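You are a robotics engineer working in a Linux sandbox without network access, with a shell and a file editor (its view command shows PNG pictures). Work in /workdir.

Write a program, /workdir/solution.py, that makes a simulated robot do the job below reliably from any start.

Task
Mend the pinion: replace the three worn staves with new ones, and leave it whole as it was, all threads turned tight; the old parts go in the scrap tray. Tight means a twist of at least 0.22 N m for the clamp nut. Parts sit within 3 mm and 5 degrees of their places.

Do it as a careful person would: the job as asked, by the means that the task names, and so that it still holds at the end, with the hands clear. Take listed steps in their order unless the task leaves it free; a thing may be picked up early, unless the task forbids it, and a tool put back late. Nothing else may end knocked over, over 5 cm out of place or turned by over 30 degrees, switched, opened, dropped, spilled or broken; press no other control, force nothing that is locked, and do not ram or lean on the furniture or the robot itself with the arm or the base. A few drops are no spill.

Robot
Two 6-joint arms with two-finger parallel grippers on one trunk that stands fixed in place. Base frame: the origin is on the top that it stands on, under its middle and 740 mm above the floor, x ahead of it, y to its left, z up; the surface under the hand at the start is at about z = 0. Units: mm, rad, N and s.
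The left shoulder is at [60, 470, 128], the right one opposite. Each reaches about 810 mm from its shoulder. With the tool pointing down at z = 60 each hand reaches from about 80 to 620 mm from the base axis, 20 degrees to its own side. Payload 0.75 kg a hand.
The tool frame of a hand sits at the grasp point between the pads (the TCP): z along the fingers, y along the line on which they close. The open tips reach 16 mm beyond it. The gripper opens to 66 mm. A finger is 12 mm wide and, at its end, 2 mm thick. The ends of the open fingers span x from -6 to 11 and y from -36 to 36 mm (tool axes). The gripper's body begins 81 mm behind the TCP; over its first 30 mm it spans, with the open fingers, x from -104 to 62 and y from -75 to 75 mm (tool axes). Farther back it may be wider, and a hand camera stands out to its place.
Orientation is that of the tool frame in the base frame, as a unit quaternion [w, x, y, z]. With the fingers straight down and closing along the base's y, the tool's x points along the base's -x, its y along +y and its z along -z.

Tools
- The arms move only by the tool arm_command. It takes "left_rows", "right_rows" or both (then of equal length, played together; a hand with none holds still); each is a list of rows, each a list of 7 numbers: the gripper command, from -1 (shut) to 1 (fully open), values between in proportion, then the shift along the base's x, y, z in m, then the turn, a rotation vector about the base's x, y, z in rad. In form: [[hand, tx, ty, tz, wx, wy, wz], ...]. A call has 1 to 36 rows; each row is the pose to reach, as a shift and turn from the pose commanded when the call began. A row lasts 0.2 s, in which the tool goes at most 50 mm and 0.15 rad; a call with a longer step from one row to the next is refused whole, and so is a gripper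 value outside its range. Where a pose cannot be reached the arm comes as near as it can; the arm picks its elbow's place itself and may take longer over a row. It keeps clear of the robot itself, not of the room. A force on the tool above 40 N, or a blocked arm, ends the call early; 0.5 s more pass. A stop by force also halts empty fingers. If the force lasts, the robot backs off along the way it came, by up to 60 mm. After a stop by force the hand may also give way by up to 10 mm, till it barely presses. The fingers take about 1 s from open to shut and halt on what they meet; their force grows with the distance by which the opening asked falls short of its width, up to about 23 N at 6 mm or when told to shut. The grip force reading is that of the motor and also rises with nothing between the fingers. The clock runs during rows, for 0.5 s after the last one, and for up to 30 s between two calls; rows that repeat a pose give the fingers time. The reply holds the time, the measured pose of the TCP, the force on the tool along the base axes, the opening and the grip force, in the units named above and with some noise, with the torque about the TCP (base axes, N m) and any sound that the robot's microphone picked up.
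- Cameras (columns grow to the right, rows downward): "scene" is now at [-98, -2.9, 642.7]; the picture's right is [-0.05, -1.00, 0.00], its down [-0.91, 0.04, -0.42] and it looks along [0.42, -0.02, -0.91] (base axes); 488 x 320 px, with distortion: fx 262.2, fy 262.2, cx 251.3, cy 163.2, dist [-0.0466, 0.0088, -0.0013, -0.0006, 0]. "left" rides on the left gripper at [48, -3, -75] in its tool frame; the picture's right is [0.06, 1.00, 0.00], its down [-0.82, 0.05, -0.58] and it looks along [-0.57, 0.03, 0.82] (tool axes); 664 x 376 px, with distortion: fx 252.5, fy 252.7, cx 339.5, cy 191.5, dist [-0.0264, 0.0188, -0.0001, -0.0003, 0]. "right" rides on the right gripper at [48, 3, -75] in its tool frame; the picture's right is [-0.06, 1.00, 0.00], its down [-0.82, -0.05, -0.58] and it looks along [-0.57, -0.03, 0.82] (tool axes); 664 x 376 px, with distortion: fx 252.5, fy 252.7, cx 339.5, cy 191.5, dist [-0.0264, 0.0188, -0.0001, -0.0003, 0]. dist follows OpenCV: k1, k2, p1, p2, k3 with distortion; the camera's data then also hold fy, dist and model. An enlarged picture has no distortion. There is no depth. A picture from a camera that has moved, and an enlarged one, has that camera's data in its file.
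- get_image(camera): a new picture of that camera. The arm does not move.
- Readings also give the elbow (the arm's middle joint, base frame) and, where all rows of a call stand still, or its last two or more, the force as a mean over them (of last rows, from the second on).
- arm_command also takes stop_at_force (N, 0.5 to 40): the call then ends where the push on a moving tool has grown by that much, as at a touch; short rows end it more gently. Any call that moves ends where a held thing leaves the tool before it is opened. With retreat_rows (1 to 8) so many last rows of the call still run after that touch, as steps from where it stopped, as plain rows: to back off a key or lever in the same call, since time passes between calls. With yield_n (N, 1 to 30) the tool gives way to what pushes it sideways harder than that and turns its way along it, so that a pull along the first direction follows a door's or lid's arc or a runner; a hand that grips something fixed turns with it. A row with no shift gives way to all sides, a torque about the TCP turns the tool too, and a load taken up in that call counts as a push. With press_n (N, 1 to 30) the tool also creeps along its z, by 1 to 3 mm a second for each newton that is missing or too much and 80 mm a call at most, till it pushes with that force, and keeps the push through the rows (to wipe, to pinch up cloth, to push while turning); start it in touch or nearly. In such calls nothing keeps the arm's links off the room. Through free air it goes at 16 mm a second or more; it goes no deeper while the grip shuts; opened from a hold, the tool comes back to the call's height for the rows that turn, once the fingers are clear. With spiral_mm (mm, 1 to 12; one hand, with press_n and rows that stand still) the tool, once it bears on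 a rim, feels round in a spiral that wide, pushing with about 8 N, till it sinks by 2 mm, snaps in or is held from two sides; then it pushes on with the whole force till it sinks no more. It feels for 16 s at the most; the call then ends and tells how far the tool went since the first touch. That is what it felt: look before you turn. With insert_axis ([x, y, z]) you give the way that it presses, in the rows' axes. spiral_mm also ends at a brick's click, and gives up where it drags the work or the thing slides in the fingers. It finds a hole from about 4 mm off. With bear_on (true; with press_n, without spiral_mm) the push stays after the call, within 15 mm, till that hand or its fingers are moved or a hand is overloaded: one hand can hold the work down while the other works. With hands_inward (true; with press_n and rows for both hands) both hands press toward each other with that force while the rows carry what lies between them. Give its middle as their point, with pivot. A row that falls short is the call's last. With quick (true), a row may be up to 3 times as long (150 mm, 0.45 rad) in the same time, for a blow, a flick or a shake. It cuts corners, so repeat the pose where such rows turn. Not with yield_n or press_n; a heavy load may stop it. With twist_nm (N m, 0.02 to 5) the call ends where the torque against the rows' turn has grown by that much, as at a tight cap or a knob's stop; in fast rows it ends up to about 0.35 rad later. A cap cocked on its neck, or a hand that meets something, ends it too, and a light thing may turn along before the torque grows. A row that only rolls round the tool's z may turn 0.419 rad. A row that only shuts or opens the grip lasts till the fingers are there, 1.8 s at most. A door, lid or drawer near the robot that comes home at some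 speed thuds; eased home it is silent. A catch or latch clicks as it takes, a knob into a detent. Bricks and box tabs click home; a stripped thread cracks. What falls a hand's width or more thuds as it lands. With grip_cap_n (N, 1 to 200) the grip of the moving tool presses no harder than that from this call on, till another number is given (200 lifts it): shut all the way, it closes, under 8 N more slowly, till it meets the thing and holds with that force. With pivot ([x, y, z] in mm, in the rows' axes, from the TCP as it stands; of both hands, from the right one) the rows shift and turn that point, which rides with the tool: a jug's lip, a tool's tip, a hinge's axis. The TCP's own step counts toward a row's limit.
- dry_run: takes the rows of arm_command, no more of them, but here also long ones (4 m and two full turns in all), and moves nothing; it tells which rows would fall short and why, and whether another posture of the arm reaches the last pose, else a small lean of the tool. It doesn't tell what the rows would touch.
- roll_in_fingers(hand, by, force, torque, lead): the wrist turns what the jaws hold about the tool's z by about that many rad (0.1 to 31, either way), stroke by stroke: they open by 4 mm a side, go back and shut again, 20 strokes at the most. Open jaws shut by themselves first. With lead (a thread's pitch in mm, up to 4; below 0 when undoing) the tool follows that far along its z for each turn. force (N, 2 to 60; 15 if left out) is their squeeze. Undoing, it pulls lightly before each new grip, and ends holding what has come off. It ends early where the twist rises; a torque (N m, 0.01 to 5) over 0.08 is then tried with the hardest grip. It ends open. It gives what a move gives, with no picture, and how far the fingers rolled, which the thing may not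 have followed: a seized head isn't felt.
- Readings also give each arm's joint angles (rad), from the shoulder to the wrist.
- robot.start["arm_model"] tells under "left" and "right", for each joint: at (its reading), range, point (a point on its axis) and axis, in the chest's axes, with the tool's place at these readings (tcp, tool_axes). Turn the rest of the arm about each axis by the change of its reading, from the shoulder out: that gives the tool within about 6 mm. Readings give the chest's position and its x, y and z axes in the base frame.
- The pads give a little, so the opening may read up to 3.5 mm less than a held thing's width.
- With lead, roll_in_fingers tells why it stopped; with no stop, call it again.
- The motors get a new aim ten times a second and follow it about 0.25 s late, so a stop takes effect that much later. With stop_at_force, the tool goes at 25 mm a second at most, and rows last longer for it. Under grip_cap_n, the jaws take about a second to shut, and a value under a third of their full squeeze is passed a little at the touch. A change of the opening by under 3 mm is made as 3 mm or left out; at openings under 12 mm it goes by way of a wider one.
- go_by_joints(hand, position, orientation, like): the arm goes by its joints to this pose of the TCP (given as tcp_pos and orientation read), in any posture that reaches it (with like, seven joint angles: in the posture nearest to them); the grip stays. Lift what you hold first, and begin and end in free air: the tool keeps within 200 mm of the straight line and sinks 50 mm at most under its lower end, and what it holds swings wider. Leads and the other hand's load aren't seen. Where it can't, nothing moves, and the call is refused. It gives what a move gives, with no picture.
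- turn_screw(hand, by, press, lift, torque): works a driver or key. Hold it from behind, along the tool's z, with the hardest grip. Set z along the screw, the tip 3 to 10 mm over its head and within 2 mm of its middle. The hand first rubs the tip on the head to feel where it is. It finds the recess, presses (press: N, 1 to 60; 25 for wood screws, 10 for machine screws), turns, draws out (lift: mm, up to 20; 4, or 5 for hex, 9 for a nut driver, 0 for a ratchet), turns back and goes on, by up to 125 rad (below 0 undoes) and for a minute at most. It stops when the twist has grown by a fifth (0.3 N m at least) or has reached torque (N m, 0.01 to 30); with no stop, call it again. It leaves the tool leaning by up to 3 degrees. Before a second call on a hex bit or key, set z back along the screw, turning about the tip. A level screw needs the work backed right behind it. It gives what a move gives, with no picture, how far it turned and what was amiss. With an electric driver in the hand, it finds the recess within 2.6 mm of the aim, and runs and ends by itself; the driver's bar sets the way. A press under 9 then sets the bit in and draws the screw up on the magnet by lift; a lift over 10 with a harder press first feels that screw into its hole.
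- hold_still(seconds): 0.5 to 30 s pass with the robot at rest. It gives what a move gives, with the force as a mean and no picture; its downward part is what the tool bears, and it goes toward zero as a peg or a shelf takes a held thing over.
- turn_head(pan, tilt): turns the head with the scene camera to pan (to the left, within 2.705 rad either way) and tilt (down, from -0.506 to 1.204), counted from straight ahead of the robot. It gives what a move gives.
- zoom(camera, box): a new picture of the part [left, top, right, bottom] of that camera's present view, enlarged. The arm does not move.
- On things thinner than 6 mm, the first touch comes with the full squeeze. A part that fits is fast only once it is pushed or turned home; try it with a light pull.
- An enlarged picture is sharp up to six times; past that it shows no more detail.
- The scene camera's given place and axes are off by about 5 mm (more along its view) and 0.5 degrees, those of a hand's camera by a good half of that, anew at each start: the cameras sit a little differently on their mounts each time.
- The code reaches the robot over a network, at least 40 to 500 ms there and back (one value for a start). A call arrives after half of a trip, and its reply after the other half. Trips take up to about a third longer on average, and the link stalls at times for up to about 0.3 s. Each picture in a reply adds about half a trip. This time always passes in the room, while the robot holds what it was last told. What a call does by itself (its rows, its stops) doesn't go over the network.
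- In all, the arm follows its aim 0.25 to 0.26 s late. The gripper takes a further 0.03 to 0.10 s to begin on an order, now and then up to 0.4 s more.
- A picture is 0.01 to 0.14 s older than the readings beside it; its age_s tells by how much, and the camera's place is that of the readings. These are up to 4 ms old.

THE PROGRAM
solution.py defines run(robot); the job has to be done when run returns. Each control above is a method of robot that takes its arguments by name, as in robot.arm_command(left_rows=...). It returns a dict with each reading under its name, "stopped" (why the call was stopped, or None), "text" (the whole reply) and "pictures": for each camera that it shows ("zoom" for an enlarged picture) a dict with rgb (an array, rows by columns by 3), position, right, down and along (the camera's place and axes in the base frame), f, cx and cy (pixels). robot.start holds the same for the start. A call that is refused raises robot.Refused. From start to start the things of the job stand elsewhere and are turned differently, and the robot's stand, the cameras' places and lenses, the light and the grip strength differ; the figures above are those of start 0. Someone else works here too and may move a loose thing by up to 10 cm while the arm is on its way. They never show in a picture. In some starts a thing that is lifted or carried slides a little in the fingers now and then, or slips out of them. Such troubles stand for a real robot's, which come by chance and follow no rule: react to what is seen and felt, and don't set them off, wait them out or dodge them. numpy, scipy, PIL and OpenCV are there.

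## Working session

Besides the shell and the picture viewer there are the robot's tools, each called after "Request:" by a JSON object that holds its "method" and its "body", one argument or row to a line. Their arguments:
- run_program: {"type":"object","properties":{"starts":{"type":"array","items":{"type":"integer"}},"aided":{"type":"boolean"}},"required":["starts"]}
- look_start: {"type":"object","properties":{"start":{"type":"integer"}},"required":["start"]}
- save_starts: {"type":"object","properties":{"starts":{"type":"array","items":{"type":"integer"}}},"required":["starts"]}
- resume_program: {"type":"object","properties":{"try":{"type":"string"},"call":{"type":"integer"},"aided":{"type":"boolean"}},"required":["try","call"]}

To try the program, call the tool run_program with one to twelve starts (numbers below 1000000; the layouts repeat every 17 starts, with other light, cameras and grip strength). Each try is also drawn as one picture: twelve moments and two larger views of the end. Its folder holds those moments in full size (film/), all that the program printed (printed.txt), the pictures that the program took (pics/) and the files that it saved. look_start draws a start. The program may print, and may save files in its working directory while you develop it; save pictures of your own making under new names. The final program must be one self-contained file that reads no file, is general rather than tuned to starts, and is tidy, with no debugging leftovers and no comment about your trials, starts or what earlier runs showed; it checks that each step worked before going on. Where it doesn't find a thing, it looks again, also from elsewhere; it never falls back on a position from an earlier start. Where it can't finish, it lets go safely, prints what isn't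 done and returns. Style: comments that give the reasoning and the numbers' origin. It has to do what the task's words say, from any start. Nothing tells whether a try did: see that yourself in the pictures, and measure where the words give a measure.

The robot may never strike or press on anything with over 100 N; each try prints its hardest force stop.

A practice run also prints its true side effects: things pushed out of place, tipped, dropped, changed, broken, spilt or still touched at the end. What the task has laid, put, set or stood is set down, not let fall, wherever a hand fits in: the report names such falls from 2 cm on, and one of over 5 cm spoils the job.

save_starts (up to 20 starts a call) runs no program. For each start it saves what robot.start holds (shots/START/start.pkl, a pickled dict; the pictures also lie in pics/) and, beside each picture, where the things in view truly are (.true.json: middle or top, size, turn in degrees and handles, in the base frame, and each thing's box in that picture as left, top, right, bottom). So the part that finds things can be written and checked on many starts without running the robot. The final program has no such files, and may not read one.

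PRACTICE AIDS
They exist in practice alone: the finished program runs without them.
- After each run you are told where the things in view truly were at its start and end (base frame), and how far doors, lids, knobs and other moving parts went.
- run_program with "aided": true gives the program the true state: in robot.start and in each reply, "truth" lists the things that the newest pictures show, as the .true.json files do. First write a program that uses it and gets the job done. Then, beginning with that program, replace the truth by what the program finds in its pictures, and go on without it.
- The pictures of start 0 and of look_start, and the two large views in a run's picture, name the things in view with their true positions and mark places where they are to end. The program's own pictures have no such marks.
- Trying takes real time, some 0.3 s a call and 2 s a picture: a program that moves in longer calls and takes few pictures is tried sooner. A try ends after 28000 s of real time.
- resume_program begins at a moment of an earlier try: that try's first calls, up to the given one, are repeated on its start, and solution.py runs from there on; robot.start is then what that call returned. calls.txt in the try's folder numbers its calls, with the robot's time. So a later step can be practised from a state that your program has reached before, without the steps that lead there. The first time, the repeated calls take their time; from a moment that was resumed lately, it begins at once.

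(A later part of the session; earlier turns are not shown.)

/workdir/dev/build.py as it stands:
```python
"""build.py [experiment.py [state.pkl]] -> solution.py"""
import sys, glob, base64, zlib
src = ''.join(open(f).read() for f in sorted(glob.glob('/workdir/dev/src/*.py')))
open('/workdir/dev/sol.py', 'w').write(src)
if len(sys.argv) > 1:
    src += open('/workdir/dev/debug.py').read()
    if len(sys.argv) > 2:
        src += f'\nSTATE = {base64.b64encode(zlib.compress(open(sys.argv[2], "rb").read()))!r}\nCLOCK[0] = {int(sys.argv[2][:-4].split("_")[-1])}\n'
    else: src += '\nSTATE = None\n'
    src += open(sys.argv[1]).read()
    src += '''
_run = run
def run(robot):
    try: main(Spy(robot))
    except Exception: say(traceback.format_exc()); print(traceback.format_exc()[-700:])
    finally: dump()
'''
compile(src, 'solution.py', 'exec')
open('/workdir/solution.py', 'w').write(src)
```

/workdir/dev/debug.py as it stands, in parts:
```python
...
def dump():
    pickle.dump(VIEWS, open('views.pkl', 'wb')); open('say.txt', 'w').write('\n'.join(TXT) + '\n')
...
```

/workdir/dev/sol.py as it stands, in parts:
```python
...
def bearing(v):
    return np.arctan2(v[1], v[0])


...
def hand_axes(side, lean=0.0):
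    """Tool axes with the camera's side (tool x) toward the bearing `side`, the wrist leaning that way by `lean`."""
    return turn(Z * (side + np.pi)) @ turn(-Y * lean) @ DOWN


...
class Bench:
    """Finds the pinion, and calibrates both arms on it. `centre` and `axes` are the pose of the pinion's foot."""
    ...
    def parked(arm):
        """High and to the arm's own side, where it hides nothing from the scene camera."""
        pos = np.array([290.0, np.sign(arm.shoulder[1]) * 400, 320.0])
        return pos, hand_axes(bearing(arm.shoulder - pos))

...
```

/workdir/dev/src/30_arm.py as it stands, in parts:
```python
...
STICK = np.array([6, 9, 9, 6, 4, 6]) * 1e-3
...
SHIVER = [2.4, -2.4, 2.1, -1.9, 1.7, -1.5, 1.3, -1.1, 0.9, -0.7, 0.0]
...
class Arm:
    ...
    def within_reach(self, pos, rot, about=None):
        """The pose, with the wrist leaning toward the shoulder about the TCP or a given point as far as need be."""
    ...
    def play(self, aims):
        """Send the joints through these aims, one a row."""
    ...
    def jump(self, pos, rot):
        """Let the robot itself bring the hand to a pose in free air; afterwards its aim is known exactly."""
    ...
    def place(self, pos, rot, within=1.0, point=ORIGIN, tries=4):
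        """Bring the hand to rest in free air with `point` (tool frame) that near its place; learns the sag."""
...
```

```bash
cd /workdir; sed -n '/== nut_off/,/== disc_off/p' runs/022_start1/say.txt | cut -c1-170
```

```text
[39 90s] == nut_off real 65
[39 90s] CHECKPOINT nut_off
[40 90s] SPOT [ 356. -147.    0.]
[41 95s]   r.travel (1) look_down pos [253.4  -6.3 220.2] lag [ 3.5 -1.3  0.4] w 65.90 tz 0.04 
[42 95s] FIT see_nut<find_nut [243.09  -8.86 151.42] moved [-0.2   0.42 -0.58] [-0.37 -1.23 89.9 ] share 0.69 n 219
[43 101s]   r.travel (1) come_down pos [247.2  -9.1 199.9] lag [ 2.8  2.9 -6.6] w 65.90 tz 0.05 
[47 113s]   r.place (4) come_down pos [243.5 -10.5 206. ] lag [-0.4  0.6 -0.2] w 65.90 tz -0.08 
[48 116s]   r.lower (1) come_down pos [243.  -12.  173.9] lag [-1.5  0.1 -2.6] w 65.90 tz -0.10 
[49 118s]   r.fingers 30.00 (1) stand_fork pos [244.3 -13.1 174.8] lag [-0.2 -1.1 -1.6] w 30.00 tz -0.09 
[50 121s]   r.twist 0.93 (1) nut_off pos [245.8 -11.7 180.9] lag [-0.7 -2.   4.5] w 30.00 tz -0.04 
[51 123s]   r.fingers 66.00 (1) nut_off pos [245.9 -11.7 180.9] lag [-0.6 -2.   4.5] w 65.90 tz -0.06 
[52 124s]   r.roll 0.64 (1) stroke pos [246.4  -9.8 181. ] lag [-0.  -0.2  4.6] w 65.90 tz -0.09 
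[53 127s]   r.place (1) stroke pos [243.2  -8.4 176.9] lag [0. 0. 0.] w 65.90 tz -0.02 
[54 130s]   r.fingers 0 (1) seize pos [243.2  -9.2 175.9] lag [ 0.1 -0.8 -1.1] w 53.30 tz -0.01 
[54 130s] SEIZED [ 0.11  0.   24.35] [-0.16 -0.22  0.  ]
[55 132s]   r.roll 1.75 (1) stroke pos [242.5  -9.  176.4] lag [-0.5 -0.6 -0.6] w 53.30 tz -0.12 
[56 134s]   r.fingers 66.00 (1) nut_off pos [242.2 -10.  176.4] lag [-0.7 -1.6 -0.5] w 65.90 tz -0.11 
[57 136s]   r.roll -3.15 (1) stroke pos [242.8  -9.8 178.1] lag [-0.4 -1.2  1.2] w 65.90 tz 0.10 
[61 149s]   r.place (4) stroke pos [246.6 -10.4 171.6] lag [ 1.3 -0.4 -1.5] w 65.90 tz 0.03 
[62 151s]   r.fingers 0 (1) seize pos [243.8 -10.4 171.5] lag [-1.6 -0.4 -1.6] w 53.30 tz 0.03 
[62 151s] SEIZED [ 1.65  0.   19.6 ] [0.52 0.02 0.  ]
[63 154s]   r.roll 3.14 (1) stroke pos [241.9  -8.4 171.9] lag [-3.2  1.5 -1.2] w 53.30 tz -0.12 
[64 156s]   r.fingers 66.00 (1) nut_off pos [241.8 -10.  172.9] lag [-3.3 -0.1 -0.2] w 65.90 tz -0.10 
[65 159s]   r.roll -3.14 (1) stroke pos [243.2  -8.5 173.6] lag [-2.1  1.5  0.4] w 65.90 tz 0.12 
[69 171s]   r.place (4) stroke pos [241.6 -10.9 179.7] lag [-0.7 -0.6  1.4] w 65.90 tz 0.05 
[70 174s]   r.fingers 0 (1) seize pos [243.1 -10.  181.2] lag [0.7 0.3 2.9] w 53.30 tz 0.04 
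[70 174s] SEIZED [ 0.78  0.   28.51] [-0.37  0.35  0.  ]
[71 177s]   r.roll 3.14 (1) stroke pos [242.6  -8.9 181.6] lag [0.4 1.3 3.3] w 53.30 tz -0.12 
[72 178s]   r.fingers 66.00 (1) nut_off pos [244.   -9.5 181.5] lag [1.9 0.7 3.2] w 65.90 tz -0.10 
[73 181s]   r.roll -3.14 (1) stroke pos [243.3  -9.7 180.3] lag [1.  0.6 2. ] w 65.90 tz 0.09 
[77 193s]   r.place (4) stroke pos [243.6  -9.  174.1] lag [ 0.   0.2 -1.1] w 65.90 tz -0.01 
[78 196s]   r.fingers 0 (1) seize pos [243.5 -10.  174.4] lag [-0.1 -0.8 -0.9] w 52.90 tz 0.02 
[78 196s] SEIZED [ 1.25  0.   20.94] [ 0.42 -0.36  0.  ]
[79 199s]   r.roll 3.14 (1) stroke pos [242.6  -8.7 175.6] lag [-0.8  0.3  0.3] w 53.30 tz -0.12 
[80 200s]   r.fingers 66.00 (1) nut_off pos [242.1  -8.6 175.7] lag [-1.2  0.4  0.5] w 65.90 tz -0.08 
[81 203s]   r.roll -3.14 (1) stroke pos [242.1  -8.6 176. ] lag [-1.5  0.6  0.7] w 65.90 tz 0.11 
[82 206s]   r.place (1) stroke pos [242.3  -8.7 178.1] lag [0. 0. 0.] w 65.90 tz 0.00 
[83 209s]   r.fingers 0 (1) seize pos [242.2  -8.3 178.2] lag [-0.1  0.4  0.1] w 52.90 tz 0.02 
[83 209s] SEIZED [-1.  0. 24.] [0.09 0.02 0.  ]
[84 212s]   r.roll 3.14 (1) stroke pos [243.6 -10.3 178.9] lag [ 1.6 -1.7  0.9] w 52.90 tz -0.09 
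[85 214s]   r.fingers 66.00 (1) nut_off pos [243.   -9.7 178. ] lag [ 1.  -1.2 -0.1] w 65.90 tz -0.05 
[86 216s]   r.roll -3.15 (1) stroke pos [242.2 -10.6 179.9] lag [-0.  -2.   1.9] w 65.90 tz 0.06 
[87 220s]   r.place (1) stroke pos [243.9  -9.1 178.3] lag [0. 0. 0.] w 65.90 tz -0.02 
[88 222s]   r.fingers 0 (1) seize pos [243.6 -10.2 178.8] lag [-0.4 -1.1  0.4] w 52.90 tz 0.03 
[88 222s] SEIZED [ 1.3   0.   23.84] [0.12 0.26 0.  ]
[89 225s]   r.roll 3.14 (1) stroke pos [242.3  -8.3 179.4] lag [-1.4  0.7  1.1] w 52.90 tz -0.12 
[90 227s]   r.fingers 66.00 (1) nut_off pos [243.   -9.4 178.2] lag [-0.7 -0.4 -0.2] w 65.90 tz -0.07 
[91 230s]   r.roll -3.14 (1) stroke pos [242.7 -10.7 177.7] lag [-1.3 -1.6 -0.6] w 65.90 tz 0.10 
[92 232s]   r.fingers 0 (1) seize pos [243.5 -10.3 177.7] lag [-0.5 -1.2 -0.6] w 52.90 tz 0.00 
[92 232s] SEIZED [ 1.41  0.   22.03] [0.02 0.09 0.  ]
[93 236s]   r.roll 3.14 (1) stroke pos [242.2  -8.6 178.3] lag [-1.5  0.4 -0. ] w 52.90 tz -0.13 
[94 237s]   r.fingers 66.00 (1) nut_off pos [243.1  -9.4 178.3] lag [-0.6 -0.4 -0.1] w 65.90 tz 0.02 
[95 240s]   r.roll -3.14 (1) stroke pos [243.  -10.5 178.8] lag [-0.9 -1.4  0.5] w 65.90 tz 0.10 
[96 243s]   r.fingers 0 (1) seize pos [243.4 -10.  178.9] lag [-0.5 -0.9  0.6] w 52.90 tz 0.08 
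[96 243s] SEIZED [ 0.98  0.   22.49] [0.03 0.34 0.  ]
[97 246s]   r.roll 3.14 (1) stroke pos [242.5  -8.7 179.6] lag [-1.2  0.2  1.2] w 52.90 tz -0.12 
[98 247s]   r.fingers 66.00 (1) nut_off pos [243.3  -9.2 179.6] lag [-0.4 -0.3  1.3] w 65.90 tz -0.09 
[99 250s]   r.roll -3.14 (1) stroke pos [243.3 -10.9 179.8] lag [-0.6 -1.8  1.5] w 65.90 tz 0.08 
[100 253s]   r.fingers 0 (1) seize pos [243.6 -10.4 179.7] lag [-0.4 -1.3  1.4] w 52.50 tz -0.05 
[100 253s] SEIZED [ 1.49  0.   22.52] [0.02 0.21 0.  ]
[101 256s]   r.roll 3.14 (1) stroke pos [242.3  -8.3 180.3] lag [-1.4  0.6  2. ] w 52.50 tz -0.12 
[102 258s]   r.fingers 66.00 (1) nut_off pos [242.9  -9.3 178.8] lag [-0.8 -0.3  0.5] w 65.90 tz -0.03 
[103 260s]   r.roll -3.14 (1) stroke pos [242.4 -10.5 178.8] lag [-1.6 -1.4  0.4] w 65.90 tz 0.06 
[107 273s]   r.place (4) stroke pos [243.9 -10.9 179.5] lag [ 0.2 -0.6 -0.8] w 65.90 tz 0.04 
[108 275s]   r.fingers 0 (1) seize pos [244.  -10.9 179.5] lag [ 0.2 -0.6 -0.7] w 52.50 tz 0.01 
[108 275s] SEIZED [ 2.27  0.   21.6 ] [ 0.42 -0.23  0.  ]
[109 278s]   r.roll 3.14 (1) stroke pos [241.7  -7.6 180.3] lag [-1.8  2.6  0. ] w 52.50 tz -0.09 
[112 283s]   r.fingers 66.00 (1) nut_off pos [241.8  -8.2 180.5] lag [-1.8  2.  -1.7] w 65.90 tz -0.04 
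[113 286s]   r.roll -3.14 (1) stroke pos [241.9  -7.9 178.8] lag [-1.9  2.4 -3.4] w 65.90 tz 0.07 
[114 289s]   r.place (1) stroke pos [243.5  -9.4 180. ] lag [0. 0. 0.] w 65.90 tz -0.02 
[115 292s]   r.fingers 0 (1) seize pos [243.3  -9.8 179.9] lag [-0.2 -0.4 -0.1] w 52.50 tz -0.01 
[115 292s] SEIZED [ 0.9   0.   21.25] [ 0.2  -0.06  0.  ]
[116 295s]   r.roll 3.14 (1) stroke pos [242.7  -8.7 181. ] lag [-0.5  0.5  1. ] w 52.50 tz -0.11 
[119 300s]   r.fingers 66.00 (1) nut_off pos [242.8  -8.7 181.4] lag [-0.4  0.5 -1.5] w 65.50 tz 0.05 
[120 303s]   r.roll -3.14 (1) stroke pos [242.3  -9.6 180.3] lag [-1.2 -0.2 -2.7] w 65.50 tz 0.09 
[124 315s]   r.place (4) stroke pos [244.6  -7.6 182.8] lag [ 0.4  0.7 -0.1] w 65.50 tz 0.04 
[125 318s]   r.fingers 0 (1) seize pos [241.9  -8.3 182.7] lag [-2.3  0.  -0.1] w 51.40 tz 0.11 
[125 318s] SEIZED [-1.12  0.   23.28] [ 0.33 -0.02  0.  ]
[126 320s] STOPPED arm_command stopped in row 4 (right hand): the held thing left the tool; the commanded pose is now the measured one
[126 320s] TEXT arm_command ['stopped in row 4 (right hand): the held thing left the tool; the commanded pose is now the measured one']
[126 320s] !! Mishap the right arm was stopped: stopped in row 4 (right hand): the held thing left the tool; the commanded pose is now the measured one play<roll
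[127 321s]   r.fingers 26.00 (1) come_clear pos [230.3  -8.3 186.7] lag [-1.8  0.2  9.6] w 26.30 tz 0.01 
[128 324s]   r.glide (1) come_clear pos [230.3  -8.6 214.4] lag [-1.8 -0.1  7.2] w 26.30 tz 0.01 
[131 330s]   r.travel (3) use pos [ 286.5 -401.2  319.2] lag [-3.5 -1.2 -0.8] w 26.30 tz -0.08 
[132 330s] SPOT [ 356. -147.    0.]
[133 335s]   r.travel (1) look_down pos [247.   -9.4 227.7] lag [-2.7 -4.8  0.5] w 26.30 tz 0.11 
[134 335s] FIT see_nut<find_nut [243.4   -9.09 160.56] moved [ 0.3  -0.23  1.12] [ 0.43 -0.94 -2.48] share 0.74 n 242
[135 338s]   r.travel (1) come_down pos [246.5  -8.8 208.7] lag [-0.2 -1.  -6.9] w 65.90 tz 0.11 
[139 350s]   r.place (4) come_down pos [244.9  -7.6 215.7] lag [-0.7  0.1  0.1] w 65.90 tz -0.05 
[140 353s]   r.lower (1) come_down pos [247.   -6.7 180.4] lag [ 0.4  1.2 -5.2] w 65.90 tz -0.05 
[141 355s]   r.fingers 30.00 (1) stand_fork pos [247.5  -7.5 179. ] lag [ 0.8  0.4 -6.6] w 35.10 tz 0.05 
[142 358s]   r.twist 0.93 (1) nut_off pos [244.3  -4.7 179.3] lag [-0.1  1.1 -6.3] w 35.10 tz -0.13 
[143 360s]   r.fingers 66.00 (1) nut_off pos [244.5  -7.  180.5] lag [ 0.1 -1.3 -5. ] w 65.90 tz -0.02 
[144 362s]   r.roll 0.64 (1) stroke pos [244.3  -5.9 180.7] lag [ 0.  -0.2 -4.8] w 65.90 tz -0.11 
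[148 374s]   r.place (4) stroke pos [242.9  -7.9 188.3] lag [-0.1  0.2  1.7] w 65.90 tz -0.04 
[149 376s]   r.fingers 0 (1) seize pos [240.7  -8.1 188.3] lag [-2.3 -0.   1.6] w 0.00 tz -0.03 
[149 376s] !! Mishap the fingers shut to 0 mm, not to 53 seize<_g
[150 378s]   r.fingers 26.00 (1) come_clear pos [241.5  -7.7 188.9] lag [-1.5  0.4  2.2] w 25.90 tz -0.07 
[151 381s]   r.glide (1) come_clear pos [240.8 -10.3 219.2] lag [-2.2 -2.2  2.5] w 25.90 tz -0.03 
[152 386s]   r.travel (1) use pos [ 285.8 -401.3  317.3] lag [-4.2 -1.3 -2.7] w 25.90 tz 0.06 
[153 386s] SPOT [ 356. -147.    0.]
[154 391s]   r.travel (1) look_down pos [251.6  -8.  230.3] lag [ 1.6 -3.2  1.8] w 25.90 tz 0.13 
[155 391s] FIT see_nut<find_nut [243.26  -9.03 160.82] moved [-0.14  0.06  0.16] [-0.11 -1.36 78.59] share 0.78 n 226
[156 397s]   r.travel (1) come_down pos [247.1 -13.3 211.1] lag [ 3.1 -0.8 -4.8] w 65.90 tz 0.08 
[160 409s]   r.place (4) come_down pos [245.3 -11.9 215.4] lag [ 0.5  0.2 -0.2] w 65.90 tz 0.01 
[161 412s]   r.lower (1) come_down pos [243.8 -13.4 184.1] lag [-0.2 -1.  -1.8] w 65.90 tz 0.02 
[162 414s]   r.fingers 30.00 (1) stand_fork pos [243.4 -13.1 184.4] lag [-0.5 -0.7 -1.5] w 30.00 tz 0.04 
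[163 417s]   r.twist 0.93 (1) nut_off pos [245.6 -13.  188.2] lag [-0.9 -2.5  2.4] w 30.30 tz -0.10 
[164 419s]   r.fingers 66.00 (1) nut_off pos [245.5 -11.4 188.1] lag [-0.9 -0.8  2.3] w 65.90 tz -0.07 
[165 420s]   r.roll 0.64 (1) stroke pos [245.7 -11.4 188. ] lag [-0.7 -1.   2.2] w 65.90 tz -0.08 
[169 432s]   r.place (4) stroke pos [244.  -10.  186.8] lag [ 0.  -0.5  1. ] w 65.90 tz 0.02 
[170 435s]   r.fingers 0 (1) seize pos [243.1  -9.4 188.7] lag [-0.9  0.2  2.9] w 53.30 tz 0.03 
[170 435s] SEIZED [-0.15  0.   27.82] [-0.06 -0.1   0.  ]
[171 437s]   r.roll 1.95 (1) stroke pos [242.9  -9.2 189.3] lag [-0.8  0.4  3.4] w 53.30 tz -0.11 
[174 443s]   r.fingers 66.00 (1) nut_off pos [242.8 -10.1 189.4] lag [-1.  -0.5  4.6] w 65.90 tz 0.01 
[175 446s]   r.roll -3.14 (1) stroke pos [243.3 -10.5 189.4] lag [-0.7 -0.7  4.5] w 65.90 tz 0.05 
[177 452s]   r.place (2) stroke pos [243.3  -9.6 183.7] lag [-0.1 -0.  -0.5] w 65.90 tz -0.01 
[178 455s]   r.fingers 0 (1) seize pos [243.4 -10.  184. ] lag [-0.1 -0.4 -0.2] w 53.30 tz -0.02 
[178 455s] SEIZED [ 0.93  0.   22.58] [ 0.09 -0.11  0.  ]
[179 458s]   r.roll 3.14 (1) stroke pos [242.7  -9.1 184.3] lag [-0.5  0.4  0.1] w 53.30 tz -0.05 
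[182 468s]   r.travel (1) set_down pos [ 356.1 -144.    59.3] lag [-0.8  2.8  6.7] w 53.30 tz -0.01 
[183 471s]   r.place (1) set_down pos [ 358.7 -145.5   55.1] lag [0. 0. 0.] w 53.30 tz 0.06 
[184 473s]   r.lower (1) set_down pos [ 353.3 -149.6   32.8] lag [-3.5 -2.8 -1.8] w 53.30 tz 0.01 
[192 486s]   r.touch 30 (8) set_down pos [ 355.4 -147.1   22.1] lag [-1.5 -0.3  1.4] w 53.30 tz -0.04 True
[193 488s]   r.fingers 66.00 (1) set_down pos [ 356.3 -147.9   21.8] lag [-0.6 -1.1  1.2] w 65.90 tz 0.09 
[194 490s] == disc_off real 313
```

```bash
cd /workdir; sed -n '/== renew 2/,/== renew 4/p' runs/022_start2/say.txt | cut -c1-170; cat runs/022_start1/printed.txt; ls -la --time-style=full-iso runs/022_start*/say.txt runs/022_start*/solution.py
```

```text
[232 590s] == renew 2 real 431
[232 590s] CHECKPOINT renew2
[233 595s]   r.travel (1) use pos [ 283.7 -397.8  320.5] lag [-6.3  2.2  0.5] w 32.00 tz -0.11 
[234 595s] OBLONG rack [131. 276.   0.] 95.00
[234 595s] GRIP left [147.33  87.93  28.  ] [89.38  5.73]
[235 599s]   l.travel (1) look_down pos [117.1 228.3 207.9] lag [-0.5  1.4  7.9] w 65.90 tz 0.03 
[236 599s] FIT take_new<renew [136.26 216.04   5.19] moved [ 0.03 -0.19 -0.81] [0.12 0.21 0.  ] share 0.92 n 103
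[236 599s] GRIP left [136.26 216.04   5.19] [146.86   5.73]
[237 601s]   l.travel (1) take pos [137.4 212.1 136.6] lag [-1.1 -2.5  9.1] w 25.90 tz -0.03 
[238 604s]   l.place (1) take pos [137.9 214.8 132.2] lag [0. 0. 0.] w 25.90 tz 0.02 
[239 604s] FIT take<take_new [136.76 216.25   4.95] moved [ 0.5   0.2  -0.24] [0.16 0.21 0.  ] share 0.88 n 93
[242 614s]   l.place (3) take pos [139.1 214.7 126. ] lag [-0.1  0.1 -0.5] w 25.90 tz 0.05 
[243 616s]   l.lower (1) take pos [140.2 214.6  92.3] lag [0.9 0.1 0.1] w 25.90 tz 0.02 
[244 618s]   l.fingers 0 (1) seize pos [140.2 214.6  92.3] lag [0.9 0.1 0.1] w 18.20 tz 0.12 
[244 618s] SEIZED [12.45 -0.   86.55] [-0.1  -5.95  0.  ]
[245 618s] FIT see_held<_g [3.23 0.97 7.78] moved [-0.27  0.97 -0.22] [ 0.74  0.21 -0.06] share 0.94 n 66
[245 618s] HELD [12.47 -0.06 86.29] [-0.84 -6.16  0.  ]
[247 622s] FIT see_held<_g [3.52 0.01 7.96] moved [ 0.02  0.01 -0.04] [-0.03  0.04  0.  ] share 0.93 n 65
[247 622s] HELD [12.53 -0.01 86.24] [-0.81 -6.2   0.  ]
[248 629s]   l.travel (1) renew pos [149.1  83.8 152.3] lag [ 3.  -1.   4.2] w 18.20 tz -0.02 
[249 632s]   l.place (1) renew pos [147.7  86.  144.2] lag [0. 0. 0.] w 18.20 tz -0.06 
[250 632s] FIT see_held<_g [ 3.78 -0.08  7.47] moved [ 0.28 -0.08 -0.53] [-0.11 -0.15  0.02] share 0.94 n 66
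[250 632s] HELD [12.61  0.06 85.74] [-0.7  -6.05  0.  ]
[250 632s] FIT see_cage<renew [146.82  37.91  -1.01] moved [ 0.03 -0.03 -1.01] [-0.02  0.09  0.08] share 0.93 n 158
[256 650s]   l.place (6) renew pos [145.6  82.9 139.3] lag [-0.2 -0.6  0.3] w 18.20 tz 0.03 
[257 654s]   l.glide (1) renew pos [145.9  76.4 122.8] lag [-0.3 -8.1 14.2] w 18.20 tz 0.00 
[258 656s]   l.shiver 0.70 (1) renew pos [145.7  77.  122.4] lag [-0.5 -7.4 13.9] w 18.20 tz -0.01 
[258 656s] !! Mishap the new stave does not go into its hole renew<attempt
[259 659s]   l.glide (1) come_clear pos [145.5  83.6 136.6] lag [-0.7 -0.9 -2. ] w 18.20 tz -0.08 
[259 659s] GRIP left [147.33  87.93  28.  ] [89.38  5.73]
[260 665s]   l.travel (1) renew pos [146.5  83.9 153.5] lag [ 0.4 -0.5  5.9] w 18.20 tz 0.07 
[261 668s]   l.place (1) renew pos [147.3  82.7 148.4] lag [0. 0. 0.] w 18.20 tz -0.02 
[262 668s] FIT see_held<_g [ 3.05 -0.02  6.58] moved [-0.45 -0.02 -1.42] [-0.71  2.3   0.03] share 0.93 n 65
[262 668s] HELD [15.27  1.02 83.89] [ 0.02 -8.35  0.  ]
[262 668s] FIT see_cage<renew [146.7   38.01  -0.37] moved [-0.09  0.08 -0.37] [0.1  0.16 0.07] share 0.95 n 207
[268 686s]   l.place (6) renew pos [147.2  85.1 138.6] lag [0.4 0.  0.3] w 18.20 tz -0.01 
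[269 690s]   l.glide (1) renew pos [146.1  83.8 112.2] lag [-0.1 -1.2  4.3] w 18.20 tz -0.05 
[270 692s]   l.ease (1) renew pos [146.4  84.3 112.5] lag [ 0.2 -0.7  1.3] w 18.20 tz -0.04 
[271 693s]   l.fingers 26.00 (1) renew pos [147.1  85.7 112.5] lag [0.8 0.7 1.3] w 26.20 tz -0.01 
[273 696s] FIT renew<attempt [147.48  88.12  27.1 ] moved [ 0.22  0.15 -0.61] [0.23 0.13 0.  ] share 0.93 n 99
[273 696s] == renew 4 real 515
The pinion is mended.
-rw-r--r-- 1 agent agent 43369 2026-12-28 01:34:47.118884138 +0000 runs/022_start0/say.txt
-rw-r--r-- 1 agent agent 83232 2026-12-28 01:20:01.438585741 +0000 runs/022_start0/solution.py
-rw-r--r-- 1 agent agent 48322 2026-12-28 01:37:57.180921921 +0000 runs/022_start1/say.txt
-rw-r--r-- 1 agent agent 83232 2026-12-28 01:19:56.993430601 +0000 runs/022_start1/solution.py
-rw-r--r-- 1 agent agent 44466 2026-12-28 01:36:38.834631174 +0000 runs/022_start2/say.txt
-rw-r--r-- 1 agent agent 83232 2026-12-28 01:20:01.335849347 +0000 runs/022_start2/solution.py
```

View /workdir/runs/022_start1/film.png

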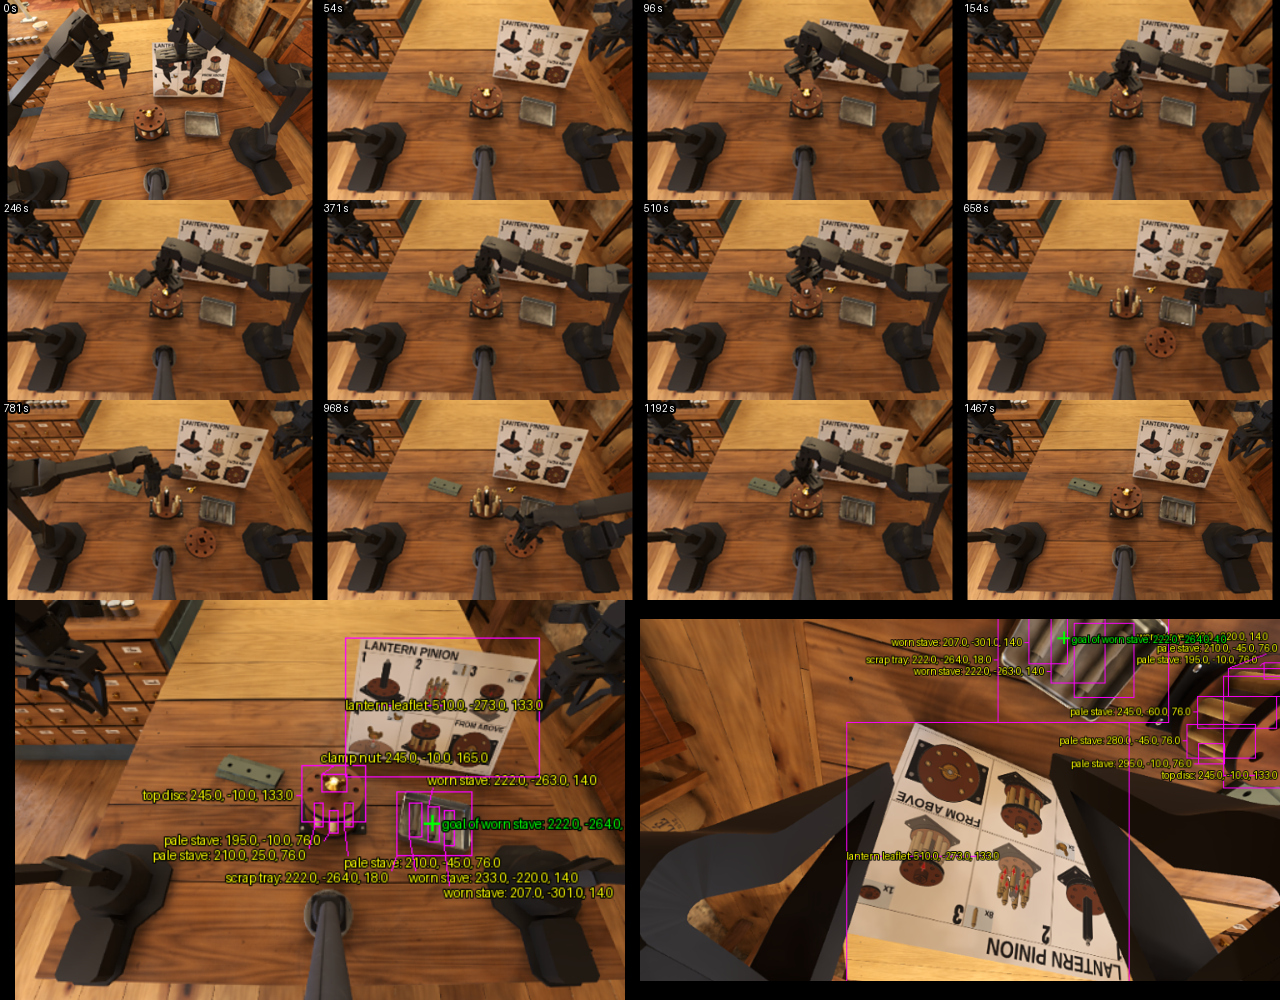

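```bash
cd /workdir
cat > dev/y4.py <<'E'
def main(robot):
    b = Bench(robot); out = []
    for a in b.arms:
        a.jump(*b.parked(a))
    for a in b.arms:
        s = np.sign(a.shoulder[1])
        for P in ([200, s * 330, 330.], [230, s * 10, 260.], [330, -s * 50, 260.]):
            P = np.array(P); pos, rot = a.within_reach(P, hand_axes(bearing(a.shoulder - P)))
            a.jump(pos, rot); q0 = a.aim.copy(); rec = dict(side=a.side, P=P, q0=q0, e=[])
            def go(tag, aims):
                a.play(aims); rec['e'].append((tag, a.aim - a.joints, a.joints - q0))
            def come(d, step=.008): go(('come', d, step), [q0 - d * .03] * 2 + [q0 - d * x for x in np.arange(.03, 0, -step)[1:]] + [q0] * 2)
            for d in (1, -1): come(d)
            if P[0] == 230:
                for d in (1, -1): come(d, .003)
                for size in (1, 1.4):
                    for d in (1, -1):
                        come(d); go(('shiver', d, size), [q0 + STICK * size * x for x in SHIVER])
                come(1); go(('wait', 1, 0), [q0] * 20)
            out.append(rec)
        a.jump(*b.parked(a))
    pickle.dump(out, open('fric.pkl', 'wb'))
E
python3 dev/build.py dev/y4.py
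```

```text
(no output)
```

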